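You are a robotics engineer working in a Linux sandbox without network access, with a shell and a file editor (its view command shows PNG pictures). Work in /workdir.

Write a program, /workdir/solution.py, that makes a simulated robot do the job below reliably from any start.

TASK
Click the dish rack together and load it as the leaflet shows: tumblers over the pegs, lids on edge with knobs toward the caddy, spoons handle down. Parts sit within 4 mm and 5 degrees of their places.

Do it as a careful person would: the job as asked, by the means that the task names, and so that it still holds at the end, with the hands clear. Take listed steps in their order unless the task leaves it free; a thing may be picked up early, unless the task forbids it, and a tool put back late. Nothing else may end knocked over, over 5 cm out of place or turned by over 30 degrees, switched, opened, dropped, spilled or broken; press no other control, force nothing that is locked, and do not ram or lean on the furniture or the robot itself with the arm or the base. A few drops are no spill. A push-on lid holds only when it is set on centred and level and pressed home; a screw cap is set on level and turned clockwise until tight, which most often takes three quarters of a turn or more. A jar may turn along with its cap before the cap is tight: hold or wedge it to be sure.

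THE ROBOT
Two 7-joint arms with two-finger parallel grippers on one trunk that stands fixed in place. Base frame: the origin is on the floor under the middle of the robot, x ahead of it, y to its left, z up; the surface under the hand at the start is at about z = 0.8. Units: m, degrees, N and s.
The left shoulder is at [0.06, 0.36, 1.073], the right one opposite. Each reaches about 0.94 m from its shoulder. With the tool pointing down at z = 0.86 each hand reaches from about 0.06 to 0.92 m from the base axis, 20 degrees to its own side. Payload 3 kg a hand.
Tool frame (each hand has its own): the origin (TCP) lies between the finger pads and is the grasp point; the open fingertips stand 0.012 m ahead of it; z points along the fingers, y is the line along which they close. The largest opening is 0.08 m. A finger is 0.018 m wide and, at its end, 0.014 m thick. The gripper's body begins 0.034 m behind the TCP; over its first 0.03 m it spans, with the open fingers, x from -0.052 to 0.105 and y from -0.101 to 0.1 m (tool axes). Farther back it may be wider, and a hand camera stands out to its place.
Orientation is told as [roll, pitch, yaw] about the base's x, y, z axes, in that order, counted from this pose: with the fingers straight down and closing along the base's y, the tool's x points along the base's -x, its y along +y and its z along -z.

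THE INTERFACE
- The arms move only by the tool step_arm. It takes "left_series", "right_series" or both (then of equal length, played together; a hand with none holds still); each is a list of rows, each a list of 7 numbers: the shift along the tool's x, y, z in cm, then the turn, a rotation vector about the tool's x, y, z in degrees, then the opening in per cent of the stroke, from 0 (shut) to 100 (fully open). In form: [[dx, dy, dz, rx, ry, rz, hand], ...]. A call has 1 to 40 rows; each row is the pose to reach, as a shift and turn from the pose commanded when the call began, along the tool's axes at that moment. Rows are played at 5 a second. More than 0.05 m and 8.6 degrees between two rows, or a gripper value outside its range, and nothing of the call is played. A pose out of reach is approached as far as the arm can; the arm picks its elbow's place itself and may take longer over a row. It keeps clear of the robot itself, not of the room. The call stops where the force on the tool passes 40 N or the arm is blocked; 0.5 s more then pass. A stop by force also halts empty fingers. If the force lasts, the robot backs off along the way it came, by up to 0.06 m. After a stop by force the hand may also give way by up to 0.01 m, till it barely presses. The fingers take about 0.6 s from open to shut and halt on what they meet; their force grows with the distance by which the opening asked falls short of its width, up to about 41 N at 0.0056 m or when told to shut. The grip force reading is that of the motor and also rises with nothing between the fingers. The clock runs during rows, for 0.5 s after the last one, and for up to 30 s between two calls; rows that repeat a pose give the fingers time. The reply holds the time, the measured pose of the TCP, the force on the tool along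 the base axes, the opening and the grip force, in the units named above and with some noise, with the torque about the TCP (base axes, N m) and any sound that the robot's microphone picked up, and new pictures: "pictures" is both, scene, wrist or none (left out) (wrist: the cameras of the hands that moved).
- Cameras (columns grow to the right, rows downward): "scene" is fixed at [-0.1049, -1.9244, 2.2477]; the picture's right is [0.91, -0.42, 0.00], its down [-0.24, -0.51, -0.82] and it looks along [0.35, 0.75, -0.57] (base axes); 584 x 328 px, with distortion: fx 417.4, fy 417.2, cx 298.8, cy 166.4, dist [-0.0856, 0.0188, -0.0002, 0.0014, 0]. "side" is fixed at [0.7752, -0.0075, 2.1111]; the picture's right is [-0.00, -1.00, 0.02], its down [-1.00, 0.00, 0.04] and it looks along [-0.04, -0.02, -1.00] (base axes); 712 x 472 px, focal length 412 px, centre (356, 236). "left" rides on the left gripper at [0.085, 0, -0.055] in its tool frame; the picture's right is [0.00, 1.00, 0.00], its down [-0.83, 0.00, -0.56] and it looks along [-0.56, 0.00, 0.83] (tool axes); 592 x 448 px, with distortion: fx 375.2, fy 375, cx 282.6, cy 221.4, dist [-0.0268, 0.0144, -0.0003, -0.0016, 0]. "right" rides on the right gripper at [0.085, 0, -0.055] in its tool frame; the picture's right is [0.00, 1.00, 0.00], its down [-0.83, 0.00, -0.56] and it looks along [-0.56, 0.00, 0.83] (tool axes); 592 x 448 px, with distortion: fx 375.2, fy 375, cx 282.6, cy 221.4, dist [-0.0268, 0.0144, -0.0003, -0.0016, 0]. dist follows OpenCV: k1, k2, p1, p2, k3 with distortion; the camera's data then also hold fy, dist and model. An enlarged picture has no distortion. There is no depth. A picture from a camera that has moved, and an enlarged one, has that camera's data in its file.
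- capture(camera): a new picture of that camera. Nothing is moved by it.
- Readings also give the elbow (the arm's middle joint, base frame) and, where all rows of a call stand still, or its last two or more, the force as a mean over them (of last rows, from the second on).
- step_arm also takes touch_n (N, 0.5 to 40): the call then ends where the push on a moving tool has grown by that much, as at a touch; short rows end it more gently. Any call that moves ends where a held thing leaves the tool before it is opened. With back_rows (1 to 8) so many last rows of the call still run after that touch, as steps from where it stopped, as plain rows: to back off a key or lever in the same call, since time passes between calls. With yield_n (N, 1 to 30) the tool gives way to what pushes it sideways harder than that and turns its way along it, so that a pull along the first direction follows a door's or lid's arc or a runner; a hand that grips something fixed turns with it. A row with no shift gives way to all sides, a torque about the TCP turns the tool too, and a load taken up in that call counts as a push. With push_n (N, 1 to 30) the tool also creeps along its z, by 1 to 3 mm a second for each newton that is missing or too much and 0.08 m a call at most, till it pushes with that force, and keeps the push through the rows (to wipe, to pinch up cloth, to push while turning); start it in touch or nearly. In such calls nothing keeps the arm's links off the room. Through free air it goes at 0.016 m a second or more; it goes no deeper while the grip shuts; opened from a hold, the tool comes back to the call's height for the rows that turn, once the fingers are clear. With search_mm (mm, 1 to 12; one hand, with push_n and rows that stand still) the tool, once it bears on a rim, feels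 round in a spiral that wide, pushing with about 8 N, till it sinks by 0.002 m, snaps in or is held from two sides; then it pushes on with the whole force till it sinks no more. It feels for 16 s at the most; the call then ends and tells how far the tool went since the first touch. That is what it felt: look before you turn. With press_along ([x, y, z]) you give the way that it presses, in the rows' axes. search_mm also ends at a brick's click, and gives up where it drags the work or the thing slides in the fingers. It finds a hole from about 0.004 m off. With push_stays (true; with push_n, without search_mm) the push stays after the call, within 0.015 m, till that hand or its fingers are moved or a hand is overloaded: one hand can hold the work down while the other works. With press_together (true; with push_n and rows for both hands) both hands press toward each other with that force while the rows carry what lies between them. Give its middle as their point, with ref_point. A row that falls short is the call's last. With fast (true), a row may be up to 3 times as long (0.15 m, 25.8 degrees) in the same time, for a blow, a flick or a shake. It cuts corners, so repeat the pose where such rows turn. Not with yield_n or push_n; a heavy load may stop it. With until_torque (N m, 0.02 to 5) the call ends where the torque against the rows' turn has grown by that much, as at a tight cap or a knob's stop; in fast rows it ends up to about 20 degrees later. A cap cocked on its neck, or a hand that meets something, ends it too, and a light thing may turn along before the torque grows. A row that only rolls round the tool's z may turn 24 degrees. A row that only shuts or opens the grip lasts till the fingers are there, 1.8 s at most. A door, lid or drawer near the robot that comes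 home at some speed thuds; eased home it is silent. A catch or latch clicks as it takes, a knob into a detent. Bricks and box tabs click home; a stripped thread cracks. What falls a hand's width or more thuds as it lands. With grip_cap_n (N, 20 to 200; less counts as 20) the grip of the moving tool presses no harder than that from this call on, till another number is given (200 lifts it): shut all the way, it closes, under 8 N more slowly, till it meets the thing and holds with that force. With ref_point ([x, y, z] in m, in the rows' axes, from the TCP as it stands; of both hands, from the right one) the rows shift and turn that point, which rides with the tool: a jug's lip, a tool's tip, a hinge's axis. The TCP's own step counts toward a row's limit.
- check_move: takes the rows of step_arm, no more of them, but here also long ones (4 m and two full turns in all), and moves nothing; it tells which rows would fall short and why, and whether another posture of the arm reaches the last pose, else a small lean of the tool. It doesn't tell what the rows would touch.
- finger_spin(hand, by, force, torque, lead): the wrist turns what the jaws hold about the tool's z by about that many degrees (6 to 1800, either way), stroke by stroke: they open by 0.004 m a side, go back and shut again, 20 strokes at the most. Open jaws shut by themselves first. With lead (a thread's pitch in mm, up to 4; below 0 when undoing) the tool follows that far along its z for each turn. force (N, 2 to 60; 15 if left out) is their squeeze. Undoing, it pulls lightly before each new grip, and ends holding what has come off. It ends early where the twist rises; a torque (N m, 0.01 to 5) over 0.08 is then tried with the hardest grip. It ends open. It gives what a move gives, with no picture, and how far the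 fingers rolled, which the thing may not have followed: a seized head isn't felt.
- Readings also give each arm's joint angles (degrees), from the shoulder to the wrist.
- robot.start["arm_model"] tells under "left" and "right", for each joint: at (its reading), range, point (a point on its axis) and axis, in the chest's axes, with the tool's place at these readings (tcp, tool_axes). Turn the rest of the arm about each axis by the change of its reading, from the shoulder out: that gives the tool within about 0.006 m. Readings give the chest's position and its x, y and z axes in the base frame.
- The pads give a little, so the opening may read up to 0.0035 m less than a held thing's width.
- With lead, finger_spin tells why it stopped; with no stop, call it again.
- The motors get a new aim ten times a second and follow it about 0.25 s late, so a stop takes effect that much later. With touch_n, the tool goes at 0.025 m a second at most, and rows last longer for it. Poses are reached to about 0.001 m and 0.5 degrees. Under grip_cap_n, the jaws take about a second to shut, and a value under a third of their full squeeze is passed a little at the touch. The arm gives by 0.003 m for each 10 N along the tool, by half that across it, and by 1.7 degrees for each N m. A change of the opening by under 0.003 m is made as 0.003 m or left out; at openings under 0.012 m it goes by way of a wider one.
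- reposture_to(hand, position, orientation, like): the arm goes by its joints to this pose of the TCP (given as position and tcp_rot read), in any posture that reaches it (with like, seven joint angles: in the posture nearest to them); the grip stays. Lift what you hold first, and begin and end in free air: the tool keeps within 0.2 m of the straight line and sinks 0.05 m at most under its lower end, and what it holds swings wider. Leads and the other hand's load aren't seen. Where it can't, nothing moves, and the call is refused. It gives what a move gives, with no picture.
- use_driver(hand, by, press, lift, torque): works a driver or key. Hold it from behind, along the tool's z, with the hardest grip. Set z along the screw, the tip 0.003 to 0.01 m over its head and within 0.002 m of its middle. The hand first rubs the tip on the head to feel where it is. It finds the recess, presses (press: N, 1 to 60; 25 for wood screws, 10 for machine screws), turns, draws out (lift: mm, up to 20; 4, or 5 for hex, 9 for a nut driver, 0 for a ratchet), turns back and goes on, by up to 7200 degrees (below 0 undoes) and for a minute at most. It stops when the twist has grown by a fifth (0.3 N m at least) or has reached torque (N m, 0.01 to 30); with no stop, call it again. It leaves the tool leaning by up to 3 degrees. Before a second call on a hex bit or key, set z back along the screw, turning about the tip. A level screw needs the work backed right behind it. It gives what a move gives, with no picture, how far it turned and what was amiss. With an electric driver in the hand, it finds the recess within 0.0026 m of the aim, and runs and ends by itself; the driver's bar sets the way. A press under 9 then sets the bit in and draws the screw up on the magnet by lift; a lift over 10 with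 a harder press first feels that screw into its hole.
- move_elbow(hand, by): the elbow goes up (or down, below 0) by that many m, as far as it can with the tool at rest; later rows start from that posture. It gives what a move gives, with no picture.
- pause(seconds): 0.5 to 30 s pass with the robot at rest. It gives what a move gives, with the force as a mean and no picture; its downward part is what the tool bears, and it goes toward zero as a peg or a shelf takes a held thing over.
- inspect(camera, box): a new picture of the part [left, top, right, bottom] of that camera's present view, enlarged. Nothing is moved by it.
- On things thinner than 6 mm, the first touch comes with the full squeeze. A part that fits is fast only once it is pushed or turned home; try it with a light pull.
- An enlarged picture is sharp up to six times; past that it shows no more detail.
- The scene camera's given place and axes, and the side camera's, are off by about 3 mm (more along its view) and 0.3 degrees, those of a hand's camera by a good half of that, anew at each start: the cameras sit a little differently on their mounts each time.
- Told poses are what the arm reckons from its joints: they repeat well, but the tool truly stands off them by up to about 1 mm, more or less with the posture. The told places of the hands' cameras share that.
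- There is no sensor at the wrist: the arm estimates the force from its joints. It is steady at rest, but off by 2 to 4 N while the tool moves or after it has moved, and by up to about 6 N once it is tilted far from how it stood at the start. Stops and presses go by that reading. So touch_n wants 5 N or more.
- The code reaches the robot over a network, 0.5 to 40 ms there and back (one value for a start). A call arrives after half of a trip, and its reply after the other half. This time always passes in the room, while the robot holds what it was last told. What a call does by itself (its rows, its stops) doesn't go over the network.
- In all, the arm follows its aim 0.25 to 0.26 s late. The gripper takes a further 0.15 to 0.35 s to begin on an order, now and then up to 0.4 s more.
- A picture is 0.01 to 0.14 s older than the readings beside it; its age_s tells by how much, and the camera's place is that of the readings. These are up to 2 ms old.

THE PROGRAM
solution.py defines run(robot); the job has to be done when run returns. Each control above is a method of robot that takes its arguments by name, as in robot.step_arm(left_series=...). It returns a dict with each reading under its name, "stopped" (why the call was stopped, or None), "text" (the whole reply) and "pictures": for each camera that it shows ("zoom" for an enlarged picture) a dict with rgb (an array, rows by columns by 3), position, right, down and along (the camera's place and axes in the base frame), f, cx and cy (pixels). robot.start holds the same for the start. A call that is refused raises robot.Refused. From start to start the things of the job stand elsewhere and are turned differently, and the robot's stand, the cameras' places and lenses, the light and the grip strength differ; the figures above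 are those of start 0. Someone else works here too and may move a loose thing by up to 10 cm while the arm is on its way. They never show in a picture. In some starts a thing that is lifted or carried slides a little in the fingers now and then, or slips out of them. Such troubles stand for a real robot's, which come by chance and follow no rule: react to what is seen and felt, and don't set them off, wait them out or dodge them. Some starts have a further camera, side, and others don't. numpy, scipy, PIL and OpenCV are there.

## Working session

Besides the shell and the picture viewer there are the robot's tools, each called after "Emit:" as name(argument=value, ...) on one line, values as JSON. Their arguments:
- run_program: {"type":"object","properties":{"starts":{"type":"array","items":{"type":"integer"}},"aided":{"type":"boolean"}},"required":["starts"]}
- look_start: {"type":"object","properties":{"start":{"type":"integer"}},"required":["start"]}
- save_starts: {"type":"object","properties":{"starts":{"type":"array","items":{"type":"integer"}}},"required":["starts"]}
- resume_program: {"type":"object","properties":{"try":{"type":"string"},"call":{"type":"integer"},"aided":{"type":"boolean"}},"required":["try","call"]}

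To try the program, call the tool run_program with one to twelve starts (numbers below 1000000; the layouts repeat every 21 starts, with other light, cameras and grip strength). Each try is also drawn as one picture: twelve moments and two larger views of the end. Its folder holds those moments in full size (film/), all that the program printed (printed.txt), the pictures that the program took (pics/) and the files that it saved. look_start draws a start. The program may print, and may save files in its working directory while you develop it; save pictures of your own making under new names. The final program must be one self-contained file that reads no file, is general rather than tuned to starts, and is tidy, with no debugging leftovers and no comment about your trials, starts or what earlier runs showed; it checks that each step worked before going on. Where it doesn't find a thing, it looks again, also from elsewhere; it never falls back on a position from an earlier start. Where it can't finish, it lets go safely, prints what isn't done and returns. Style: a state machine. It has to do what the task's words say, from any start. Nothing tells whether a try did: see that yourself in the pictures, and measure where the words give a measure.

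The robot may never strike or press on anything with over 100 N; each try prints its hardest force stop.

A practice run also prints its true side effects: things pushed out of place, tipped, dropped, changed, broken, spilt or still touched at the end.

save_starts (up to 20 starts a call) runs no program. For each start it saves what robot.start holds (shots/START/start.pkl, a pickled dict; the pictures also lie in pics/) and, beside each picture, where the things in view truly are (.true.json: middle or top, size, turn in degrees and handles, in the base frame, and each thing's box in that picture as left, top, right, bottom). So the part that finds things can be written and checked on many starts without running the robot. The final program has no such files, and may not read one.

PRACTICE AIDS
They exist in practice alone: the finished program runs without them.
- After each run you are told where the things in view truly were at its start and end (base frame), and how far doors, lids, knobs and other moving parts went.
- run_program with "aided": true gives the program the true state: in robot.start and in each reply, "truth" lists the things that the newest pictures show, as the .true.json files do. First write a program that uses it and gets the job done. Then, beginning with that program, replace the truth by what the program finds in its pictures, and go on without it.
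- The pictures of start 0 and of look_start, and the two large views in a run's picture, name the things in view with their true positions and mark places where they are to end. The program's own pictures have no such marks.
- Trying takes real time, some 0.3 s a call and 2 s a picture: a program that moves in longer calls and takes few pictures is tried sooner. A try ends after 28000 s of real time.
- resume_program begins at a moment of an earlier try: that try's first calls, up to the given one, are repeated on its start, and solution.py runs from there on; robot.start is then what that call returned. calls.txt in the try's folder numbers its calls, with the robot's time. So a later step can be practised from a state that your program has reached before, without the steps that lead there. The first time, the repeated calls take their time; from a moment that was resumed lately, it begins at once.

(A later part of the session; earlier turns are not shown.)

```bash
cd /workdir && cat src/20_vision.py
```

```text
# ---------------------------------------------------------------- pictures

GLOBE = unit([p for p in itertools.product(range(-2, 3), repeat=3) if any(p)])
LYING_SLACK = (0.01, 0.01, 0.0005, 0.3, 0.3, 8)
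FALLEN_SLACK = (0.01, 0.01, 0.01, 10, 10, 10)
ASLANT_SLACK = (0.004, 0.004, 0.003, 3, 3, 3)
VIEW_SLACK = (0.0004, 0.0004, 0.0004, 0.06, 0.06, 0.06)
OTHER_ARM_SLACK = (0.0015, 0.0015, 0.001, 0.2, 0.2, 0.2)


class View:
    """A picture of a hand camera, with the balls of the robot that may stand in it."""

    def __init__(self, picture, arm, balls):
        self.rgb = np.ascontiguousarray(picture["rgb"])
        self.height, self.width = self.rgb.shape[:2]
        self.focal = np.array([picture["f"], picture.get("fy", picture["f"])], float)
        self.centre = np.array([picture["cx"], picture["cy"]], float) - 0.5
        self.dist = np.array(picture.get("dist", np.zeros(5)), float)
        self.told = np.eye(4)
        axes = np.column_stack([picture[k] for k in ("right", "down", "along")])
        self.told[:3, :3] = Rotation.from_matrix(axes).as_matrix()
        self.told[:3, 3] = picture["position"]
        self.arm = arm
        self.robot_depth = np.full((self.height, self.width), np.inf, np.float32)
        centres, radii = self.local(balls[0]), balls[1] + 0.003
        for k in np.argsort(-centres[:, 2]):
            if centres[k, 2] > 0:
                self.fill(self.robot_depth, centres[k] + radii[k] * GLOBE, centres[k, 2])

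    @property
    def T(self):
        return self.told @ self.arm.mount

    def local(self, points):
        return carry(inv(self.T), points)

    def pixels(self, local):
        depth = np.maximum(local[..., 2], 0.005)
        x, y = local[..., 0] / depth, local[..., 1] / depth
        k1, k2, p1, p2, k3 = self.dist
        r = np.minimum(x * x + y * y, 1.5)
        near = r < 1.5
        bent = np.stack([x * k + near * (2 * p1 * x * y + p2 * (r + 2 * x * x)),
                         y * k + near * (p1 * (r + 2 * y * y) + 2 * p2 * x * y)], -1)
        return bent * self.focal + self.centre

    def project(self, points):
        return self.pixels(self.local(points))

    def fill(self, image, local, value):
        corners = cv2.convexHull(np.round(np.clip(self.pixels(local), -2e4, 2e4) * 8).astype(np.int32))
        cv2.fillConvexPoly(image, corners, float(value), shift=3)

    def lookup(self, image, uv):
        u, v = np.moveaxis(np.round(np.clip(uv, 0, (self.width - 1, self.height - 1))).astype(int), -1, 0)
        return image[v, u]

    def sees(self, points, things=()):
        """Which points are in the picture and hidden neither by the robot nor by these things."""
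        local = self.local(points)
        uv = self.pixels(local)
        seen = (local[..., 2] > 0.02) & (uv > 3).all(-1) & (uv < (self.width - 4, self.height - 4)).all(-1)
        seen &= self.lookup(self.robot_depth, uv) > local[..., 2]
        for thing in things:
            seen[seen] = ~thing.hides(self.T[:3, 3], points[seen])
        return seen

    def layer(self, mix):
        """The picture, smoothed a little, as a mix of its colours or, with no mix, in colour."""
        rgb = cv2.GaussianBlur(self.rgb.astype(np.float32) / 255, (0, 0), 0.7)
        return rgb if mix is None else rgb @ np.array(mix, np.float32)

    def tones(self):
        """Lightness, blueness and redness of each pixel against the bare table, as log ratios."""
        log = np.log(cv2.GaussianBlur(self.rgb.astype(np.float32), (0, 0), 1.0) + 6)
        return log @ np.array([(1 / 3, -1, 1), (1 / 3, 0, -1), (1 / 3, 1, 0)], np.float32) - self.arm.table_tone


def sample(image, uv):
    uv = uv.astype(np.float32)
    return cv2.remap(image, uv[..., 0], uv[..., 1], cv2.INTER_LINEAR, borderMode=cv2.BORDER_REPLICATE)


def outline(view, pieces, T, others, spacing=3.0):
    """Visible points on the outer contour of the pieces: their place on the thing and their normal in the picture."""
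    points, normals = [np.zeros((0, 3))], [np.zeros((0, 2))]
    covered = np.zeros((view.height, view.width), np.uint8)
    eye = inv(view.T) @ T
    for piece in pieces:
        local = carry(eye, piece)
        uv = view.pixels(local)
        if local[:, 2].min() < 0.01 or (uv.max(0) < 0).any() or (uv.min(0) > (view.width, view.height)).any():
            continue
        view.fill(covered, local, 1)
        a = cv2.convexHull(uv.astype(np.float32), returnPoints=False).ravel()
        b = np.roll(a, -1)
        edges = uv[b] - uv[a]
        lengths = norm(edges, axis=1) + 1e-9
        ends = np.cumsum(lengths)
        marks = np.arange(spacing / 2, min(ends[-1], 2e4), spacing)
        k = np.searchsorted(ends, marks)
        share = (1 - (ends[k] - marks) / lengths[k])[:, None]
        za, zb = local[a[k], 2:], local[b[k], 2:]
        share = share * za / (share * za + (1 - share) * zb)
        points.append(piece[a[k]] * (1 - share) + piece[b[k]] * share)
        normal = np.c_[edges[k, 1], -edges[k, 0]] / lengths[k, None]
        normals.append(normal * np.sign(((uv[a[k]] - uv.mean(0)) * normal).sum(1))[:, None])
    points, normals = np.vstack(points), np.vstack(normals)
    beside = view.pixels(carry(eye, points)) + 2.0 * normals
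    outer = np.flatnonzero(view.lookup(covered, beside) == 0)
    outer = outer[np.unique(np.floor(beside[outer] / (0.8 * spacing)) @ (1, 1e5), return_index=True)[1]]
    outer = outer[view.sees(carry(T, points[outer]), others)]
    return points[outer], normals[outer]


def edge_offsets(image, uv, normals, reach):
    """How far along each normal the picture's edge lies, and how strong it is."""
    steps = np.arange(-reach - 1.5, reach + 1.6, 0.5)
    tangents = normals[:, ::-1] * (1, -1)
    line = uv[:, None] + steps[None, :, None] * normals[:, None]
    profile = sum(sample(image, line + side * tangents[:, None]) for side in (-1.3, 0, 1.3)) / 3
    fall = profile[:, :-4] - profile[:, 4:]
    fall = norm(fall, axis=-1) / 1.4 if fall.ndim == 3 else fall
    steps = steps[2:-2]
    peak = (fall[:, 1:-1] >= fall[:, :-2]) & (fall[:, 1:-1] > fall[:, 2:])
    k = 1 + np.argmax(peak * fall[:, 1:-1] * np.exp(-0.5 * (steps[1:-1] / reach) ** 2), axis=1)
    rows = np.arange(len(k))
    before, here, after = fall[rows, k - 1], fall[rows, k], fall[rows, k + 1]
    offset = steps[k] + np.clip(0.25 * (after - before) / np.maximum(2 * here - before - after, 1e-6), -0.5, 0.5)
    return offset, np.maximum(here, 0) * peak[rows, k - 1]


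@dataclass
class Guess:
    """Things that, as one body, may be off by slack (m and degrees) along and about the axes of a frame."""
    things: list
    slack: tuple
    frame: np.ndarray = None

    def __post_init__(self):
        if self.frame is None:
            self.frame = pose(*self.things[0].middle)

    def move(self, step):
        return self.frame @ twist(step) @ inv(self.frame)


@dataclass
class Match:
    """The move that fits, the share of the contour that the pictures bear out, and the length of that contour.

    Weakest is that share among the stretches of contour that fix the least certain level direction.
    """
    move: np.ndarray
    support: float = 0.0
    weakest: float = 0.0
    length: int = 0

    @property
    def proof(self):
        return min(self.support, self.weakest + 0.15)


def fit(views, guesses, others=(), exact=None, reach=0.006):
    """Find how the guessed things must move for their marks to lie on the edges in the pictures.

    Every view but the exact one may be a little off as a whole, the more so if it is the other arm's.
    """
    movers = guesses + [Guess([], (0,) * 6 if view is exact else VIEW_SLACK if exact is None or view.arm is exact.arm
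                              else OTHER_ARM_SLACK, guesses[0].frame) for view in views]
    others = [other for other in others if all(other not in guess.things for guess in guesses)]
    sigma = np.concatenate([np.r_[mover.slack[:3], np.radians(mover.slack[3:])] for mover in movers]) + 1e-7
    offset = np.zeros((len(movers), 6))
    layer = functools.cache(View.layer)
    for reach in reach / 2 ** np.arange(round(math.log2(reach / 0.0004))):
        moves = [np.array([mover.move(now + step) for step in 1e-5 * np.eye(7, 6, -1)])
                 for mover, now in zip(movers, offset)]
        parts = [(g, thing.T, Thing(thing.kind, moves[g][0] @ thing.T))
                 for g, guess in enumerate(guesses) for thing in guess.things]
        rows, facts, swelling = [], [], []
        for (g, guessed, thing), (v, view) in itertools.product(parts, enumerate(views, len(guesses))):
            screens = others + thing.screens + [other for _, _, other in parts if other is not thing]
            T = moves[v][0] @ thing.T
            for pieces, stuff in thing.kind.marks:
                points, normals = outline(view, pieces, T, screens)
                if len(points) < 6:
                    continue
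                local = view.local(carry(T, points))
                uv, zoom = view.pixels(local), view.focal[0] / np.median(local[:, 2])
                span = float(np.clip(reach * zoom, 2.5, 20))
                miss, strength = edge_offsets(layer(view, stuff.edge), uv, normals, span)
                row = np.zeros((len(miss), len(movers), 6))
                for k, nudged in ((g, moves[v][0] @ moves[g][1:] @ guessed), (v, moves[v][1:] @ thing.T)):
                    row[:, k] = ((view.project(carry(nudged, points)) - uv) * normals).sum(2).T * 1e5
                rows.append(row.reshape(len(miss), -1))
                facts.append(np.broadcast_arrays(miss, np.clip(strength / 0.04 - 0.3, 0, 1), span / 3.5, g))
                swelling.append(0.2 + 0.0002 * zoom)
        if not rows:
            return [Match(np.eye(4)) for _ in guesses]
        miss, weight, scale, owner = np.hstack(facts)
        J = np.c_[np.vstack(rows), np.repeat(np.eye(len(rows)), [len(row) for row in rows], 0)]
        stiffness = np.r_[sigma, swelling] ** -2
        pull = stiffness * np.r_[offset.ravel(), np.zeros(len(rows))]
        step = np.zeros(J.shape[1])
        for _ in range(8):
            w = 0.1 * weight / (scale ** 2 + (miss - J @ step) ** 2)
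            step = np.linalg.solve(J.T * w @ J + np.diag(stiffness), J.T * w @ miss - pull)
        offset = offset + step[:offset.size].reshape(-1, 6)
    borne = weight * (np.abs(miss - J @ step) < 1.4 * scale)
    matches = []
    for g, guess in enumerate(guesses):
        level = unit(J[owner == g, 6 * g:6 * g + 3]) @ guess.frame[:2, :3].T
        shares = eigvalsh(level.T * borne[owner == g] @ level, level.T @ level + np.eye(2))
        support = borne[owner == g].sum() / max(len(level), 1)
        matches.append(Match(guess.move(offset[g]), support, shares[0], len(level)))
    return matches


def settle(views, thing, others, slack, exact=None):
    """Fit a thing that stands level or, if that is borne out clearly better, lies aslant as on the mat's edge."""
    match, = fit(views, [Guess([thing], slack)], others, exact)
    if match.support < 0.8:
        aslant, = fit(views, [Guess([thing], ASLANT_SLACK)], others, exact)
        sunk = not thing.fallen and (thing.middle - carry(aslant.move, thing.middle))[2] > 0.003
        if aslant.support > match.support + 0.1 and not sunk:
            return aslant
    return match


# ---------------------------------------------------------------- the table seen from above

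class Plan:
    """A grid over the table, in which pictures are redrawn as if seen from straight above."""

    def __init__(self, grain, low=(0.36, -0.92), high=(1.2, 0.66)):
        self.grain, self.low = grain, np.array(low)
        self.xy = np.stack(np.meshgrid(*(np.arange(a, b, grain) for a, b in zip(low, high)), indexing="ij"), -1)

    def locate(self, view, height):
        """The pixels of the grid's points at a height, and which of them the view sees steeply enough."""
        points = np.dstack([self.xy, np.full(self.xy.shape[:2], TABLE + height)])
        seen = view.T[2, 3] - TABLE > 0.6 * norm(points - view.T[:3, 3], axis=-1)
        uv = np.zeros(self.xy.shape, np.float32)
        uv[seen] = view.project(points[seen])
        seen[seen] = view.sees(points[seen])
        return uv, seen

    def redraw(self, view, image):
        uv, seen = self.locate(view, 0.0)
        return sample(image, uv), seen


def grain_matches(plan, first, second):
    """Places where a patch of the table's grain lies in two redrawn pictures."""
    (a, seen_a), (b, seen_b) = first, second
    both = cv2.erode((seen_a & seen_b).astype(np.uint8), np.ones((37, 37)), borderValue=0)
    pairs = []
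    for i, j in np.argwhere(both[::28, ::28]) * 28:
        score = cv2.matchTemplate(b[i - 18:i + 19, j - 18:j + 19], a[i - 11:i + 12, j - 11:j + 12],
                                  cv2.TM_CCOEFF_NORMED)
        u, v = np.unravel_index(score.argmax(), score.shape)
        if score[u, v] > 0.75 and 0 < u < 14 and 0 < v < 14:
            peak = score[u - 1:u + 2, v - 1:v + 2]
            slope = np.array([peak[2, 1] - peak[0, 1], peak[1, 2] - peak[1, 0]]) / 2
            skew = (peak[0, 2] + peak[2, 0] - peak[0, 0] - peak[2, 2]) / 4
            bend = np.array([[2 * peak[1, 1] - peak[0, 1] - peak[2, 1], skew],
                             [skew, 2 * peak[1, 1] - peak[1, 0] - peak[1, 2]]])
            if np.linalg.eigvalsh(bend)[0] > 0.04:
                shift = np.linalg.solve(bend, slope) + (u - 7, v - 7)
                pairs.append((plan.xy[i, j], plan.xy[i, j] + plan.grain * shift))
    return np.array(pairs).reshape(-1, 2, 2)


def calibrate(views, arms):
    """Correct the cameras' mounts so that all pictures agree on where the table's grain lies."""
    plan = Plan(0.0012)
    drawn = [plan.redraw(view, view.layer(BLACK.edge)) for view in views]
    unknowns = 6 * (len(arms) + len(views))
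    rows, misses = [np.zeros((0, unknowns))], [np.zeros(0)]
    for a, b in itertools.combinations(range(len(views)), 2):
        pairs = grain_matches(plan, drawn[a], drawn[b])
        J = np.zeros((len(pairs), 2, unknowns))
        for k, spots, sign in ((a, pairs[:, 0], 1), (b, pairs[:, 1], -1)):
            rays = views[k].local(np.c_[spots, np.full(len(spots), TABLE)])
            for n, step in enumerate(1e-5 * np.eye(6)):
                T = views[k].T @ twist(step)
                along = rays @ T[:3, :3].T
                moved = T[:2, 3] + along[:, :2] * (TABLE - T[2, 3]) / along[:, 2:]
                for first in (arms.index(views[k].arm), len(arms) + k):
                    J[:, :, 6 * first + n] += sign * (moved - spots) * 1e5
        rows.append(J.reshape(-1, unknowns))
        misses.append((pairs[:, 1] - pairs[:, 0]).ravel())
    J, miss = np.vstack(rows), np.concatenate(misses)
    sigma = np.repeat([0.0018, 0.003] * len(arms) + [0.0003, 0.0004] * len(views), 3)
    fix = np.zeros(unknowns)
    for scale in np.geomspace(0.003, 0.0003, 10):
        w = 0.3 * scale ** 2 / (scale ** 2 + (miss - J @ fix) ** 2) ** 2
        fix = np.linalg.solve(J.T * w @ J + np.diag(sigma ** -2), J.T * w @ miss)
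    for k, arm in enumerate(arms):
        arm.mount = arm.mount @ twist(fix[6 * k:6 * k + 6])


def balance(views, arms):
    """Take each camera's colour of the bare table, which is the commonest warm tone on it."""
    plan = Plan(0.008, (0.44, -0.65), (0.95, 0.48))
    for arm in arms:
        drawn = [plan.redraw(view, view.tones()) for view in views if view.arm is arm]
        tones = np.vstack([tone[seen] for tone, seen in drawn])
        warm = np.abs(tones[:, 1] - np.percentile(tones[:, 1], 22)) < 0.12
        arm.table_tone = arm.table_tone + np.median(tones[warm], 0)


# ---------------------------------------------------------------- finding things

LEVEL = 0.008


def ground(things, spots):
    """The height at which what falls on these spots comes to lie: on the table or in the basket."""
    height = np.full(spots.shape[:-1], TABLE)
    for basket in (thing for thing in things if thing.kind is BASKET):
        inside = (np.abs((spots - basket.T[:2, 3]) @ basket.T[:2, :2]) < BASKET.solid.high[:2]).all(-1)
        height[inside] = basket.T[2, 3] + 0.019
    return height


@functools.cache
def probes(kind, rest):
    """For each coloured mark of a thing in one of its rests: points just inside it and points beside it."""
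    rng, found = np.random.default_rng(0), []
    for pieces, stuff in rest.marks or kind.marks:
        if stuff.ranges:
            solid = Solid([carry(rest.T, piece) for piece in pieces], 1.0)
            points = rng.uniform(solid.low - (0.012, 0.012, 0), solid.high + (0.012, 0.012, 0), (12000, 3))
            gap = solid.distance(points, 0.02)
            inside, outside = (gap < -0.001) & (gap > -0.008), (gap > 0.005) & (gap < 0.011)
            found.append((stuff, points[inside][:100], points[outside][:100]))
    return found


class Scan:
    """Pictures of a part of the table, searched for things by the stuff that they are made of."""

    def __init__(self, views, known=(), low=(0.38, -0.79), high=(1.12, 0.57)):
        self.views, self.known = views, list(known)
        self.plan = Plan(0.005, np.subtract(low, 0.3), np.add(high, 0.3))
        self.tones = [view.tones() for view in views]
        self.levels = {}
        for thing in known:
            self.blank(thing)

    def explain(self, thing):
        self.known.append(thing)
        self.blank(thing)

    def blank(self, thing):
        """Blank the pixels that a thing accounts for; in a raised basket only its load accounts for any."""
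        roofs = [carry(other.T, BASKET.solid.corners) for other in self.known
                 if other.kind is BASKET and other.T[2, 3] > max(thing.foot[2] - 0.01, TABLE + 0.05)]
        for (view, tones), (pieces, stuff) in itertools.product(zip(self.views, self.tones), thing.kind.marks):
            covered = np.zeros(tones.shape[:2], np.uint8)
            for piece, value in [(carry(thing.T, piece), 1) for piece in pieces] + [(roof, 0) for roof in roofs]:
                local = view.local(piece)
                if local[:, 2].min() > 0.01:
                    view.fill(covered, local, value)
            covered = cv2.dilate(covered, np.ones((5, 5))) > 0
            if stuff.ranges:
                covered[covered] = stuff.likeness(tones[covered]) > 0.2
            tones[covered] = -99

    def share(self, stuff, level):
        """How much the points at one height look like the stuff: on average, and in the view that shows it least."""
        if level not in self.levels:
            drawn = [self.plan.locate(view, level * LEVEL) for view in self.views]
            self.levels[level] = [(np.flatnonzero(seen), uv[seen]) for uv, seen in drawn]
        shape = self.plan.xy.shape[:2]
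        total, count, least = np.zeros((3, shape[0] * shape[1]), np.float32) + np.float32([[0], [0.4], [1]])
        for view, tones, (cells, uv) in zip(self.views, self.tones, self.levels[level]):
            like = stuff.likeness(view.lookup(tones, uv))
            total[cells] += like
            count[cells] += 1
            least[cells] = np.minimum(least[cells], like)
        least[count < 1] = 0.3
        return (total / count).reshape(shape), least.reshape(shape)

    def candidates(self, kind, rest):
        """Scores and poses at which the colours fit a thing in one of its rests; the best come first."""
        share = functools.cache(self.share)
        rows, columns = np.subtract(self.plan.xy.shape[:2], 120)
        best, turns = np.zeros((2, rows, columns), np.float32)
        for yaw in rest.yaws:
            score = np.ones((rows, columns), np.float32)
            for stuff, *sides in probes(kind, rest):
                inside, outside = sums = np.zeros((2, rows, columns), np.float32)
                for side, points in enumerate(sides):
                    cells = np.round(carry(pose(z=0.002, rz=yaw), points) / (self.plan.grain, self.plan.grain, LEVEL))
                    for i, j, level in np.clip(cells, -60, 60).astype(int) + (60, 60, 0):
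                        sums[side] += share(stuff, level)[side][i:i + rows, j:j + columns]
                    sums[side] /= len(points)
                score *= inside * np.maximum(1 - outside, 0) ** 0.25
            turns[score > best] = yaw
            best = np.maximum(best, score)
        best **= 1 / len(probes(kind, rest))
        peaks = np.argwhere((best == cv2.dilate(best, np.ones((7, 7)))) & (best > 0.25))
        return [(best[i, j], pose(*self.plan.xy[i + 60, j + 60], TABLE, rz=turns[i, j]) @ rest.T)
                for i, j in peaks[np.argsort(-best[tuple(peaks.T)])]]

    def tumbled(self, kind, rest, spot):
        """Poses of any turn and height, about a spot, at which the colours fit a thing; the best come first."""
        rng = np.random.default_rng(len(self.known))
        origin, grain = np.r_[self.plan.low, TABLE], np.array([self.plan.grain, self.plan.grain, LEVEL])
        floor = ground(self.known, self.plan.xy)
        heights = np.arange(TABLE, floor.max() + 0.2, LEVEL)
        marks = [(np.stack([self.share(stuff, level) for level in range(len(heights))], -1), sides)
                 for stuff, *sides in probes(kind, rest)]
        corners = carry(rest.T, kind.solid.corners[ConvexHull(kind.solid.corners).vertices])

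        def score(T):
            below = ground(self.known, T[:, :2, 3])
            T[:, 2, 3] += np.maximum(below - carry(T, corners)[..., 2].min(1), 0)
            total = np.ones(len(T))
            for volumes, sides in marks:
                inside, outside = (map_coordinates(volume, ((carry(T, points) - origin) / grain).T, order=1).mean(0)
                                   for volume, points in zip(volumes, sides))
                total *= inside * np.maximum(1 - outside, 0) ** 0.25
            return total ** (1 / len(marks)) - (T[:, 2, 3] - below) - 0.3 * norm(T[:, :2, 3] - spot, axis=1)

        volumes, (inside, _) = marks[0]
        x, y = np.split(self.plan.xy, 2, axis=2)
        on_table = (x > TABLE_FRONT) & (y < TABLE_LEFT) & (y > TABLE_RIGHT) & (heights >= floor[..., None])
        weight = volumes[0] ** 4 * np.exp(-norm(self.plan.xy - spot, axis=2, keepdims=True) / 0.1) * on_table + 1e-12
        cells = np.unravel_index(rng.choice(weight.size, 30000, p=weight.ravel() / weight.sum()), weight.shape)
        T = twist(np.c_[origin + np.transpose(cells) * grain, Rotation.random(30000, rng).as_rotvec()])
        T = T @ twist(np.c_[-rng.choice(inside, len(T)), np.zeros((len(T), 3))])
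        T = T[np.argsort(-score(T))[:150]]
        for size in np.geomspace(1, 0.08, 16):
            steps = rng.normal(0, size * np.repeat([0.012, 0.2], 3), (30, len(T), 6))
            tries = np.concatenate([[T], T @ twist(steps.reshape(-1, 6)).reshape(30, -1, 4, 4)])
            scores = score(tries.reshape(-1, 4, 4)).reshape(31, -1)
            T = tries[scores.argmax(0), np.arange(len(T))]
        return T[np.argsort(-scores.max(0))] @ rest.T

    def refit(self, kind, fall, T):
        """The proof, the length of contour and the thing that a rough pose leads to; it must rest on something."""
        looks = replace(kind, marks=fall.marks or kind.marks)
        for reach in (0.02, 0.01):
            match, = fit(self.views, [Guess([Thing(looks, T)], FALLEN_SLACK)], self.known, reach=reach)
            T = match.move @ T
        thing = Thing(kind, T)
        x, y, z = thing.foot
        rests = x > TABLE_FRONT - 0.03 and y > TABLE_RIGHT - 0.06 and z > TABLE - 0.008 and (
            z < TABLE + 0.012 or any(thing.touches(other, 0.008) for other in self.known))
        return match.proof * (rests and self.free(thing)), match.length, thing

    def find_fallen(self, kind, fall, spot):
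        """Add a thing that lies anyhow, and tell whether there is one.

        The best fits are also tried flipped over. A flip may hide a mark, so at last the most contour found wins.
        """
        middle = pose(*kind.solid.skin.mean(0))
        flips = [middle @ pose(rx=rx, ry=ry) @ inv(middle) for rx, ry in ((0, 0), (180, 0), (0, 180))]
        poses = [T for _, T in self.candidates(kind, fall)] if fall.yaws else self.tumbled(kind, fall, spot)
        for count in (24, 12, 6):
            fitted = [self.refit(kind, fall, T) for T in kind.distinct(poses)[:count]]
            fitted.sort(key=lambda entry: -entry[0])
            poses = [thing.T @ flip for *_, thing in fitted for flip in flips]
        if not fitted or fitted[0][0] <= fall.proof:
            return False
        fitted = [fitted[0], *(self.refit(kind, fall, T) for T in poses[1:3])]
        self.explain(max(fitted, key=lambda entry: (entry[0] - 0.25) * entry[1])[2])
        return True

    def confirm(self, things):
        """Add those of the things that the pictures still show where they were."""
        for thing in things:
            match = settle(self.views, thing, [*self.known, *things], LYING_SLACK)
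            thing.T = match.move @ thing.T
            if match.support > max(thing.kind.proof, 0.65) and self.free(thing):
                self.explain(thing)

    def floor(self, T):
        """The height of the mat if the pose lies over it."""
        spots = [carry(inv(thing.T), T[:3, 3]) * (1, 1, 0) for thing in self.known if thing.kind is MAT]
        return 0.004 if any(MAT.solid.distance(spot[None], 0.01)[0] < 0.0001 for spot in spots) else 0.0

    def free(self, thing):
        return not any(thing.doubles(other) for other in self.known)

    def find(self, kind, count):
        """Add up to count further things of a kind whose colours and contours the pictures bear out."""
        if not count:
            return
        holders = [] if kind.steady else [thing.T for thing in self.known if thing.kind is HOLDER]
        candidates = [(score, Thing(kind, raised(T, self.floor(T))))
                      for rest in kind.rests for score, T in self.candidates(kind, rest)
                      if all(apart(T, holder)[0] < 0.2 for holder in holders)]
        candidates = (pair for pair in sorted(candidates, key=lambda pair: -pair[0]) if self.free(pair[1]))
        fitted = []
        for score, thing in itertools.islice(candidates, count + 5 * len(kind.rests)):
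            for _ in range(3):
                match, = fit(self.views, [Guess([thing], LYING_SLACK)], self.known, reach=0.016)
                before, thing.T = thing.T, match.move @ thing.T
                if np.less(apart(before, thing.T), (0.008, 3)).all():
                    break
            if 0.3 < match.support < 0.8:
                match = settle(self.views, thing, self.known, LYING_SLACK)
                thing.T = match.move @ thing.T
            if match.proof > kind.proof:
                fitted.append((match.support + 1.5 * score, thing))
        for _, thing in sorted(fitted, key=lambda pair: -pair[0]):
            if count and self.free(thing):
                self.explain(thing)
                count -= 1

    def patch(self, stuff, zone=True):
        """The points of the largest patch of a stuff on the table, if it is at least as large as a hand."""
        _, labels, stats, _ = cv2.connectedComponentsWithStats(np.uint8((self.share(stuff, 0)[0] > 0.45) & zone))
        areas = np.r_[0.02, stats[1:, cv2.CC_STAT_AREA] * self.plan.grain ** 2]
        return self.plan.xy[(labels == areas.argmax()) & (labels > 0)]

    def find_furnishings(self):
        """The mat, as the rectangle round the blue patch, and the leaflet, by the left end of its lower edge."""
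        blue = self.patch(BLUE)
        pale = self.patch(STEEL, (self.plan.xy[..., 0] > 0.93) & (np.abs(self.plan.xy[..., 1] + 0.4) < 0.42))
        if len(blue) and len(pale):
            middle, _, turn = cv2.minAreaRect(blue.astype(np.float32))
            self.explain(Thing(MAT, pose(*middle, TABLE, rz=wrap(turn, 90))))
            front = np.percentile(pale[:, 0], 2)
            self.explain(Thing(STAND, pose(front, pale[pale[:, 0] < front + 0.05, 1].max(), TABLE)))
```

```bash
cd /workdir && cat src/40_arm.py
```

```text
# ---------------------------------------------------------------- planning and moving

class Cell:
    """The robot, its latest readings and what is known to stand on the table."""

    def __init__(self, robot):
        self.robot = robot
        self.reading = robot.start
        self.things = []
        self.arms = [Arm(self, side) for side in ("left", "right")]

    def call(self, control, **arguments):
        """Use a control of the robot and keep track of the load."""
        self.reading = getattr(self.robot, control)(**arguments)
        for arm in self.arms:
            if arm.load:
                arm.load.T = arm.T @ arm.held
                if arm.width < arm.grip.width / 2 - 0.001 or "left the tool" in (self.reading.get("stopped") or ""):
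                    name, arm.load = arm.load.kind.name, None
                    raise Trouble(f"the {name} has left the hand")
        return self.reading

    def gaps(self, centres, radii, skip=(), floor=True):
        """The smallest gap to the room and its things, for each set of balls."""
        gap = np.minimum(LEFT_WALL - centres[..., 1], BACK_WALL - centres[..., 0])
        if floor:
            gap = np.minimum(gap, centres[..., 2] - TABLE)
        within, points = np.max(radii) + 0.04, centres.reshape(-1, 3)
        low, high = points.min(0, initial=9) - within, points.max(0, initial=-9) + within
        for thing in self.things:
            corners = carry(thing.T, thing.kind.solid.corners)
            if thing not in skip and (corners.max(0) > low).all() and (corners.min(0) < high).all():
                gap = np.minimum(gap, thing.kind.solid.distance(carry(inv(thing.T), centres), within))
        return np.minimum((gap - radii).min(-1), 0.04)

    def touching(self, thing, within=0.004):
        return [other for other in self.things if thing.touches(other, within)]

    def room(self, thing, places):
        """How far the thing would stay from all else and from the table's edge, standing at each place."""
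        skin = carry(places, thing.kind.solid.skin)
        edge = np.minimum(skin[..., 0] - TABLE_FRONT, TABLE_LEFT - skin[..., 1]).min(-1)
        return np.minimum(self.gaps(skin, 0.0, [thing], floor=False), edge)


@dataclass
class Visit:
    """How the hand comes to a thing or leaves it.

    It holds the grip or scoop that is used, the heave, the straight way of the empty hand from there to its hover,
    and the hover postures without and with load.
    """
    grip: Grip
    heave: np.ndarray
    way: np.ndarray
    q_empty: np.ndarray
    q_loaded: np.ndarray


class Arm:
    def __init__(self, cell, side):
        start = cell.robot.start
        chest = pose(*start["chest position"])
        chest[:3, :3] = np.array(start["chest axes"]).T
        self.cell, self.side = cell, side
        self.chain = Chain(start["arm_model"][side], chest)
        self.home = np.array([-24 if side == "left" else -40, -45, 0, 135, 0, 80, 0], float)
        self.opening = 0.08
        self.load = self.held = self.grip = None
        self.mount, self.table_tone = np.eye(4), np.zeros(3, np.float32)

    def read(self, name):
        return np.array(self.cell.reading[f"{self.side}_{name}"], float)

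    @property
    def T(self):
        return pose(*self.read("position"), *self.read("tcp_rot")) @ pose(ry=180)

    @property
    def q(self):
        return self.read("joint angles")

    @property
    def width(self):
        return float(self.read("grip_width"))

    @property
    def other(self):
        return next(arm for arm in self.cell.arms if arm is not self)

    def body(self, q):
        """Balls that fill the arm in these postures."""
        hand, links = hand_balls(self.chain.forward(q)[0], self.width), self.chain.link_balls(q)
        return np.concatenate([hand[0], links[0]], 1), np.r_[hand[1], links[1]]

    def gaps(self, q):
        """How far the arm and its load stay from everything, the other arm included, in each posture."""
        centres, radii = self.body(q)
        if self.load:
            skin = carry(self.chain.forward(q)[0] @ self.held, self.load.kind.solid.skin)
            centres, radii = np.concatenate([centres, skin], 1), np.r_[radii, np.zeros(skin.shape[1])]
        theirs, sizes = (part[..., 2 * len(FINGER)::2, :] if part.ndim == 3 else part[2 * len(FINGER)::2]
                         for part in self.other.body(self.other.q))
        between = cdist(centres.reshape(-1, 3), theirs[0]) - sizes
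        between = (between.min(1).reshape(len(centres), -1) - radii).min(1) - 0.02
        return np.minimum(self.cell.gaps(centres, radii, skip=[self.load]), between)

    # -- choosing grips

    def visits(self, thing, grips, places):
        """Costs and visits for every grip at every place of the thing, which may rub on what it touches there."""
        cell, solid, lift = self.cell, thing.kind.solid, thing.kind.lift
        touching = cell.touching(Thing(thing.kind, places[0]))
        costs, found = np.full((len(grips), len(places)), np.inf), np.full((len(grips), len(places)), None)
        owners, catches = zip(*((g, catch) for g, grip in enumerate(grips) for catch in (grip, *grip.scoops)))
        c, p = np.indices((len(catches), len(places))).reshape(2, -1)
        contact = places[p] @ np.array([catch.T for catch in catches])[c]
        opening = np.array([catch.opening for catch in catches])[c]
        heave = np.einsum("nij,nj->ni", places[p, :3, :3], np.array([catch.heave for catch in catches])[c])
        wrist = contact[:, :3, 3] - 0.21 * contact[:, :3, 2]
        live = np.flatnonzero((norm(wrist - self.chain.shoulder, axis=1) < 0.82) & (contact[:, 2, 2] < 0.1)
                              & (heave[:, 2] >= 0.4 * norm(heave, axis=1)))

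        def hand_gap(way):
            gap = np.full(len(live), np.inf)
            for share in (0, 0.15, 0.35, 0.65, 1):
                k = np.flatnonzero(gap > 0.001)
                centres, radii = hand_balls(shifted(contact[live[k]], share * way[k]), opening[live[k]])
                own = solid.distance(carry(inv(places[p[live[k]]]), centres), 0.06) - radii
                gap[k] = np.minimum(gap[k], np.where(own.min(1) > 0, cell.gaps(centres, radii, [thing]), -1))
            return gap

        ways = thing.kind.hover * np.stack([np.tile((0, 0, 1), (len(live), 1)), -contact[live, :3, 2]])
        gaps = np.stack([hand_gap(way) for way in ways])
        pick = (gaps[1] > gaps[0] + 0.001).astype(int), np.arange(len(live))
        clear = gaps[pick] > 0.001
        if not clear.any():
            return costs, found
        way, gap = ways[pick][clear], gaps[pick][clear]
        c, p, contact, heave = (array[live[clear]] for array in (c, p, contact, heave))
        squares = [grips[owners[n]] for n in c]
        q, cost = self.chain.postures(contact)
        links = cell.gaps(*self.chain.link_balls(q.reshape(-1, 7)), [thing]).reshape(cost.shape)
        cost = cost + np.where(links > 0.005, np.exp(-links / 0.015), np.inf)
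        q, cost, ends = q[np.arange(len(q)), cost.argmin(1)], cost.min(1), []
        for offset in (way, heave + (0, 0, lift)):
            end = q
            for share in (0.5, 1):
                end, extra = self.chain.solve(shifted(contact, share * offset), end)
                cost = cost + 0.15 * extra
            ends.append(end)
        for share in (0.2, 0.6, 1):
            hand = raised(shifted(contact, heave), share * lift)
            gap = np.minimum(gap, cell.gaps(*hand_balls(hand, [grip.width for grip in squares]), [thing]))
            skin = carry(hand @ inv([grip.T for grip in squares]), solid.skin)
            cost[cell.gaps(skin, 0.0, [thing, *touching], floor=False) < 0.001] = np.inf
        cost += np.where(gap > 0.001, 3 * np.exp(-gap / 0.005), np.inf) + [catches[n].cost / 2 for n in c]
        for k in np.argsort(-cost):
            costs[owners[c[k]], p[k]] = cost[k]
            found[owners[c[k]], p[k]] = Visit(catches[c[k]], heave[k], way[k], ends[0][k], ends[1][k])
        return costs, found

    def holds(self, thing, grip, contacts):
        """Costs and visits for the grip on a thing that is held in free air, with the tool at each of these poses."""
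        ways = -thing.kind.hover * contacts[:, :3, 2]
        q, cost = self.chain.postures(contacts)
        q, cost = q[np.arange(len(q)), cost.argmin(1)], cost.min(1)
        back, extra = self.chain.solve(shifted(contacts, ways), q, steps=10)
        gap = np.minimum(*(self.cell.gaps(*self.body(posture), [thing]) for posture in (q, back)))
        return (np.where(gap > 0.025, cost + 0.3 * extra, np.inf),
                [Visit(grip, np.zeros(3), *visit) for visit in zip(ways, back, q)])

    def fits(self, T):
        """Whether the hand has room at a nearby pose, and reaches it."""
        room = self.cell.gaps(*hand_balls(T[None], self.width), [self.load])[0]
        return room > -0.002 and np.isfinite(self.chain.solve(T[None], self.q[None], steps=10)[1][0])

    # -- moving

    def passable(self, a, b, margin):
        """Whether the joints can go straight from one posture to another; a coarse test comes first."""
        for count in (5, int(np.abs(b - a).max() / 2.5) + 4):
            q = np.linspace(a, b, count)
            tcp = self.chain.forward(q)[0][:, :3, 3]
            straight = np.linspace(tcp[0], tcp[-1], count)
            if norm(tcp - straight, axis=1).max() > 0.16 or tcp[:, 2].min() < straight[:, 2].min() - 0.04:
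                return False
            gaps, away = self.gaps(q), norm(np.stack([q - a, q - b]), axis=2)
            if (gaps < np.minimum(margin, (gaps[[0, -1], None] - 0.002 + 0.0005 * away).min(0))).any():
                return False
        return True

    def waypoints(self, goal, seed):
        """Free postures for a way to the goal: shifted and turned by shares at several heights, and some at random."""
        shares = [(k / 4, k / 4) for k in range(5)] + [(0.5, 0), (1, 0), (1, 0.33), (1, 0.67), (0, 1)]
        shift, turn, height = np.array([(*pair, z) for z in np.arange(0, 0.27, 0.044) for pair in shares]).T[..., None]
        q = self.q + turn * (goal - self.q)
        T = self.chain.forward(q)[0]
        up = np.einsum("nij,nj->ni", T[:, :3, :3], unit((1 - turn) * T[0, 2, :3] + turn * T[4, 2, :3]))
        T[:, :3, :3] = Rotation.from_rotvec(np.cross(up, (0, 0, 1))).as_matrix() @ T[:, :3, :3]
        pivots = carry(T, [carry(self.held, self.load.kind.solid.middle) if self.load else np.zeros(3)])[:, 0]
        T = shifted(T, (1 - shift) * pivots[0] + shift * pivots[4] + height * (0, 0, 1) - pivots)
        q = self.chain.solve(T, q, steps=12)[0]
        rng = np.random.default_rng(seed)
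        scattered = rng.normal(rng.dirichlet(np.ones(3), 40) @ np.array([q[40], q[44], self.home]), 12)
        q = np.clip([*np.delete(q, (0, 4), 0), *scattered], self.chain.low + 4, self.chain.high - 4)
        return q[self.gaps(q) > 0.012]

    def route(self, goal, barred):
        """Postures to pass on the way to the goal, by a lazy search; a load is kept low and over the table."""
        if not barred and not self.load and self.passable(self.q, goal, 0.025):
            return [goal]
        nodes = np.array([self.q, goal, *self.waypoints(goal, len(barred))])
        tcp = self.chain.forward(nodes)[0][:, :3, 3]
        risk = ((tcp[:, 2] - TABLE + 3 * np.maximum(0.5 - tcp[:, 0], 0)) / 0.12) ** 2 * bool(self.load)
        for margin in (0.012 if self.load else 0.025, 0.006):
            length = (cdist(nodes, nodes) + 20) * (1 + risk + risk[:, None])
            for a, b in barred:
                length[np.ix_(norm(nodes - a, axis=1) < 3, norm(nodes - b, axis=1) < 3)] = 0
            checked = set()
            for _ in range(600):
                before = dijkstra(length, indices=0, return_predecessors=True)[1]
                path = [1]
                while path[0] > 0:
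                    path.insert(0, before[path[0]])
                if path[0] < 0:
                    break
                legs = [leg for leg in zip(path, path[1:]) if leg not in checked]
                blocked = next((leg for leg in legs if not self.passable(*nodes[list(leg)], margin)), None)
                if blocked is None:
                    return list(nodes[path[1:]])
                checked.update(legs[:legs.index(blocked)])
                length[blocked] = 0
        raise Trouble(f"the {self.side} arm finds no free way")

    def travel(self, goal):
        """Go to a posture through free air; if the robot refuses one way after another, the tool is led by rows."""
        if self.gaps(goal)[0] < 0:
            raise Trouble(f"there is no room for the {self.side} arm")
        barred = []
        while np.abs(self.q - goal).max() > 0.5:
            by_rows = len(barred) > 3
            for q in self.route(goal, [] if by_rows else barred):
                T = self.chain.forward(q)[0][0]
                try:
                    stopped = self.cell.call("reposture_to", hand=self.side, position=T[:3, 3].tolist(),
                                             orientation=roll_pitch_yaw(T), like=q.tolist())["stopped"]
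                except self.cell.robot.Refused:
                    if not by_rows:
                        barred.append((self.q, q))
                        break
                    stopped = self.trace(q)
                if stopped:
                    raise Trouble(f"the {self.side} arm was stopped: {stopped}")
            else:
                return

    def trace(self, goal):
        """Lead the tool along the way that it takes if the joints go straight to a posture; tells what stopped it."""
        stages = np.linspace(self.q, goal, int(np.abs(goal - self.q).sum() / 110) + 2)
        for a, b in zip(stages, stages[1:]):
            poses = self.chain.forward(np.linspace(a, b, 41))[0]
            stopped = self.play([untwist(inv(poses[0]) @ T) for T in poses[1:]])["stopped"]
            if stopped or apart(self.T, poses[-1])[0] > 0.02:
                return stopped or "it fell short"
        return None

    def play(self, steps, **options):
        """Move through six-vectors, all counted in the tool's axes from the commanded pose."""
        rows = np.array([[*(100 * step[:3]), *np.degrees(step[3:]), 1250 * self.opening] for step in steps])
        return self.cell.call("step_arm", **{f"{self.side}_series": rows.tolist()}, pictures="none", **options)

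    def step(self, step, pace=0.04, hold=0, **options):
        count = min(math.ceil(max(norm(step[:3]) / pace, norm(step[3:]) / (3 * pace), 1e-3)), 40 - hold)
        return self.play(np.outer(np.minimum(np.arange(1, count + hold + 1) / count, 1), step), **options)

    def line(self, target, **options):
        return self.step(untwist(inv(self.T) @ target), **options)

    def nudge(self, offset, **options):
        return self.step(np.r_[np.asarray(offset) @ self.T[:3, :3], 0, 0, 0], **options)

    def back_out(self, distance):
        """If the hand is close to something, draw it up or, where that is freer and it is empty, back."""
        if self.gaps(self.q)[0] < 0.015:
            ways = distance * np.array([(0, 0, 1)] + ([] if self.load else [-self.T[:3, 2]]))
            room = [self.cell.gaps(*hand_balls(shifted(np.array([self.T] * 4), np.outer((0.1, 0.3, 0.6, 1), way)),
                                               self.width)).min() for way in ways]
            self.nudge(ways[np.argmax(room)], pace=0.02)

    def set_jaws(self, opening, **options):
        self.opening = opening
        return self.step(np.zeros(6), **options)

    # -- looking

    def look(self):
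        picture = self.cell.robot.capture(camera=self.side)["pictures"][self.side]
        own, theirs = hand_balls(self.T, self.width), self.other.body(self.other.q)
        fingers = 2 * len(FINGER)
        return View(picture, self, (np.vstack([own[0][:fingers], theirs[0][0]]), np.r_[own[1][:fingers], theirs[1]]))

    def sight(self, eyes, points):
        """For each eye, the share of the points that are hidden neither by this arm nor by a thing."""
        centres, radii = self.body(self.q)
        shares = []
        for eye in eyes:
            rays, balls = points - eye, centres[0] - eye
            nearest = np.clip(rays @ balls.T / (rays * rays).sum(1, keepdims=True), 0, 1)[..., None] * rays[:, None]
            seen = (norm(nearest - balls, axis=2) > radii).all(1)
            for thing in self.cell.things:
                seen[seen] = ~thing.hides(eye, points[seen])
            shares.append(seen.mean())
        return np.array(shares)

    def viewpoint(self, target, stances):
        """The best posture to look at a point from; stances are (distance, azimuth, elevation, roll, handicap)."""
        cameras = np.array([pose(*target, ry=90 + elevation, rz=azimuth) @ pose(z=-distance, rz=90 + roll)
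                            for distance, azimuth, elevation, roll, _ in stances])
        q, cost = self.chain.postures(cameras @ inv(CAMERA))
        cost = (cost + np.array(stances)[:, 4:] + np.abs(q - self.q).max(-1) / 400).ravel()
        for k in np.argsort(cost)[:np.isfinite(cost).sum()]:
            if self.gaps(q.reshape(-1, 7)[k])[0] > 0.02:
                return q.reshape(-1, 7)[k]
        return None
```

```bash
cd /workdir && cat dev/seg.sh; bash dev/seg.sh 042_start15 560 630 200 | cut -c1-220 | tail -n 100
```

```text
# seg.sh RUN a b
awk -v a="$2" -v b="$3" 'match($0,/#[0-9]+ /){n=substr($0,RSTART+1,RLENGTH-2)+0} n>=a && n<=b {print}' runs/$1/log.txt | cut -c1-${4:-200} | grep -v '^mat\['
  #560 t=1161.2 r repo p=[0.4516, -0.6521, 1.1609] r=[0.1, 16.4, 25.1] F=[-0.6, -0.8, 1.6] w=0.0799
  #562 t=1165.4 r repo p=[0.5803, -0.6086, 1.1153] r=[0.0, 64.3, -165.1] F=[1.6, 1.6, 0.4] w=0.0799
  #564 t=1169.5 r repo p=[0.7137, -0.3193, 1.1654] r=[0.0, 2.3, 50.1] F=[-1.1, -1.1, 1.0] w=0.0799
  #566 t=1172.2 r repo p=[0.5438, -0.2396, 1.1357] r=[-0.1, 12.5, 105.1] F=[1.4, -2.0, 0.7] w=0.0799
  #568 t=1174.9 r repo p=[0.5729, -0.394, 1.1681] r=[0.1, 30.2, 24.9] F=[1.5, -1.6, 1.6] w=0.0799
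  #570 t=1177.3 r repo p=[0.534, -0.5395, 1.1325] r=[0.0, 10.5, -35.0] F=[0.0, -0.9, 2.2] w=0.0799
  #572 t=1180.7 r repo p=[0.6862, -0.262, 1.2606] r=[-0.1, 12.1, -25.2] F=[1.0, -1.2, 1.7] w=0.0799
  #574 t=1185.4 r repo p=[0.7172, -0.3711, 1.2585] r=[-11.3, 14.6, 100.3] F=[-0.8, 0.0, 0.6] w=0.0799
  #576 t=1189.1 r repo p=[0.3215, -0.5791, 1.2486] r=[0.2, -9.9, -40.3] F=[1.3, -2.8, 0.4] w=0.0799
survey 5 missing []
STATE choose caddy
#576 caddy HAND r39/18 [758.9 -294.8 1003.0] [638.3 129.5 1159.5]
STATE approach caddy
  #577 t=1219.8 l repo p=[0.3718, 0.4986, 1.2489] r=[0.1, -10.2, 24.0] F=[1.1, -0.8, -1.7] w=0.0799
  #578 t=1222.7 r repo p=[0.6994, -0.2943, 1.1397] r=[-0.2, 0.0, 0.0] F=[0.5, -2.3, 0.7] w=0.0799
    fit@579 approach caddy [0.3 -0.5 0.0] [0.0 0.0 0.0] s=0.98 n=71
  #580 t=1224.6 r step p=[0.6984, -0.2955, 1.0744] r=[0.1, 0.3, 0.0] F=[0.3, -2.2, 0.6] w=0.0531
    fit@581 approach caddy [0.0 0.6 0.0] [0.0 -0.0 0.0] s=0.85 n=82
  #582 t=1227.2 r step p=[0.6999, -0.2946, 1.04] r=[-0.2, 0.0, 0.0] F=[-0.1, -3.3, 2.7] w=0.0531
STATE grasp caddy
  #583 t=1229.1 r step p=[0.6999, -0.2948, 1.0399] r=[-0.3, 0.0, 0.0] F=[-0.1, -3.2, 2.4] w=0.037
  #584 t=1230.0 r step p=[0.7, -0.2948, 1.0487] r=[-0.2, 0.2, 0.0] F=[0.2, -2.7, 0.5] w=0.037
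  #585 t=1231.5 r step p=[0.6992, -0.2944, 1.1309] r=[-0.2, 0.1, 0.0] F=[-0.6, -1.4, 0.6] w=0.037
STATE carry caddy
  #586 t=1236.1 r repo p=[0.671, -0.2092, 1.2618] r=[-0.6, -7.5, 23.5] F=[0.1, 0.8, 1.0] w=0.037
  #587 t=1239.2 r repo p=[0.6358, 0.0805, 1.1233] r=[-2.3, -31.0, 86.3] F=[0.5, -0.5, -0.7] w=0.037
STATE hand_over caddy
  #588 t=1242.6 l repo p=[0.5348, 0.24, 1.349] r=[0.1, -5.6, -39.7] F=[1.6, 0.6, -1.6] w=0.0799
    fit@589 hand_over caddy [0.4 -0.7 0.4] [-0.2 -0.0 0.3] s=0.90 n=85
  #591 t=1247.7 l repo p=[0.6525, 0.3182, 1.2248] r=[3.3, -58.8, -97.6] F=[-0.1, 0.9, 1.4] w=0.0799
    fit@592 hand_over caddy [-0.2 0.3 -0.2] [0.1 0.1 -0.2] s=0.87 n=77
  #594 t=1250.0 l step p=[0.6485, 0.2634, 1.1908] r=[4.0, -59.2, -98.4] F=[0.9, 2.3, 1.9] w=0.0531
    fit@595 hand_over caddy [0.2 -0.9 -0.3] [-0.0 -0.0 -0.2] s=0.78 n=73
    fit@595 hand_over caddy [0.3 -0.9 -0.3] [-0.0 5.0 -0.2] s=0.78 n=75
    fit@595 hand_over caddy [0.2 -0.9 -0.3] [-0.0 -5.0 -0.2] s=0.78 n=74
    fit@595 hand_over caddy [0.3 -0.9 -0.3] [-0.0 10.0 -0.2] s=0.79 n=76
    fit@595 hand_over caddy [-2.7 -0.5 4.9] [-0.1 -1.0 -0.1] s=0.25 n=23
    fit@595 hand_over caddy [-0.1 -0.0 -0.0] [-0.0 0.0 -0.0] s=0.79 n=74
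  #597 t=1253.2 l step p=[0.6473, 0.2321, 1.1723] r=[3.1, -59.0, -97.1] F=[0.5, 1.9, 0.8] w=0.0531
  #598 t=1255.3 l step p=[0.6471, 0.2324, 1.1721] r=[3.1, -59.0, -97.2] F=[0.7, 1.9, 0.8] w=0.0371
  #599 t=1256.6 r step p=[0.6355, 0.0808, 1.1238] r=[-2.2, -31.1, 86.1] F=[0.1, 0.8, 1.6] w=0.0531
  #600 t=1258.4 r step p=[0.6287, 0.0297, 1.2093] r=[-2.2, -31.1, 86.1] F=[0.6, 1.5, 1.1] w=0.0531
  #601 t=1259.7 r step p=[0.6286, 0.03, 1.2091] r=[-2.2, -31.1, 86.1] F=[0.5, 1.4, 1.4] w=0.0799
  #602 t=1262.6 r repo p=[0.3211, -0.5802, 1.2494] r=[0.1, -9.9, -40.0] F=[0.8, -0.4, 0.9] w=0.0799
STATE carry caddy
  #603 t=1265.0 l repo p=[0.6553, 0.3351, 1.0294] r=[3.1, -58.8, -97.1] F=[0.0, 0.3, 2.1] w=0.037
  #604 t=1269.8 l repo p=[0.641, 0.3172, 1.0503] r=[-28.9, 33.2, 54.1] F=[0.1, 0.5, -0.9] w=0.037
STATE hand_over caddy
  #605 t=1273.3 r repo p=[0.4965, -0.0811, 1.2721] r=[0.1, -18.0, 35.5] F=[0.9, 0.2, 0.5] w=0.0799
  #606 t=1275.0 r repo p=[0.5551, 0.0849, 1.1618] r=[0.1, -20.7, 59.9] F=[0.1, -0.8, 1.1] w=0.0799
    fit@607 hand_over caddy [-0.1 -1.2 1.2] [0.0 0.3 -1.9] s=0.93 n=92
  #609 t=1279.7 r repo p=[0.5844, 0.1444, 1.0421] r=[-52.9, 23.7, 161.2] F=[0.4, -0.3, 0.0] w=0.0799
    fit@610 hand_over caddy [-0.0 -0.6 -1.3] [0.1 -0.2 1.8] s=0.99 n=97
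  #612 t=1282.1 r step p=[0.6189, 0.1896, 1.0069] r=[-53.4, 24.2, 160.9] F=[0.3, -0.7, -0.1] w=0.0225
    fit@613 hand_over caddy [-0.4 0.2 0.2] [-0.1 -0.1 0.0] s=0.90 n=82
  #615 t=1285.2 r step p=[0.6353, 0.2102, 0.9865] r=[-53.5, 24.2, 160.8] F=[-2.6, -5.2, 0.9] w=0.0221
  #616 t=1286.5 r step p=[0.6353, 0.2119, 0.9875] r=[-53.1, 24.1, 161.0] F=[-1.3, -1.1, 2.7] w=0.0
TROUBLE the jaws missed the caddy
STATE recover caddy
  #617 t=1287.9 r step p=[0.636, 0.2097, 0.9846] r=[-53.0, 24.0, 161.0] F=[-1.1, -3.9, -1.2] w=0.0216
  #618 t=1289.3 r step p=[0.6064, 0.1718, 1.0191] r=[-53.1, 24.1, 160.9] F=[-0.5, 1.0, 0.4] w=0.022
  #619 t=1292.0 r repo p=[0.5345, -0.0161, 1.2533] r=[-39.6, 16.9, 120.8] F=[0.7, 0.3, 0.3] w=0.022
  #620 t=1294.7 r repo p=[0.3209, -0.579, 1.249] r=[0.1, -10.1, -40.0] F=[1.1, -0.6, 0.4] w=0.022
STATE carry caddy
  #621 t=1302.7 l repo p=[0.6592, 0.3364, 1.0301] r=[3.1, -58.7, -97.6] F=[1.4, 1.0, 1.2] w=0.037
  #622 t=1304.8 l repo p=[0.6469, 0.2346, 1.1727] r=[3.6, -58.8, -97.9] F=[0.7, 0.7, -0.2] w=0.037
STATE set_down caddy
    fit@623 set_down caddy [0.2 0.1 -0.4] [1.3 2.4 -0.7] s=0.21 n=15
    fit@623 set_down caddy [-0.7 1.2 0.5] [-0.3 -2.2 0.2] s=0.41 n=38
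    fit@623 set_down caddy [0.0 0.1 -0.5] [1.4 -2.5 -0.8] s=0.21 n=15
    fit@623 set_down caddy [-0.5 1.2 0.6] [-0.3 2.7 0.2] s=0.40 n=36
    fit@623 set_down caddy [1.2 0.2 1.1] [0.7 -3.9 -0.1] s=0.16 n=11
    fit@623 set_down caddy [-0.2 0.0 0.0] [-0.0 0.0 -0.0] s=0.40 n=36
  #624 t=1307.9 l step p=[0.6452, 0.2341, 1.1976] r=[2.9, -51.8, -96.8] F=[1.2, -0.1, -1.0] w=0.037
  #625 t=1310.7 l step p=[0.6466, 0.2347, 1.1675] r=[1.8, -51.8, -96.0] F=[0.9, 0.7, 0.1] w=0.037
STATE release caddy
  #626 t=1312.1 l step p=[0.6466, 0.2347, 1.1676] r=[1.8, -51.8, -96.0] F=[0.6, 1.1, 1.1] w=0.0531 heard: thud
  #627 t=1313.6 l step p=[0.6525, 0.3205, 1.2192] r=[1.8, -51.7, -96.0] F=[0.9, 0.3, 0.8] w=0.0531
  #628 t=1315.0 l step p=[0.6528, 0.3207, 1.2188] r=[1.8, -51.8, -96.0] F=[0.4, 0.8, 1.1] w=0.0799
STATE choose caddy
STATE survey caddy
  #629 t=1318.7 l repo p=[0.3719, 0.4987, 1.2486] r=[0.1, -10.0, 24.1] F=[1.9, 0.2, -1.6] w=0.0799
  #630 t=1319.7 r repo p=[0.3215, -0.5798, 1.2488] r=[0.0, -10.1, -40.0] F=[1.3, -1.9, 0.9] w=0.022
```

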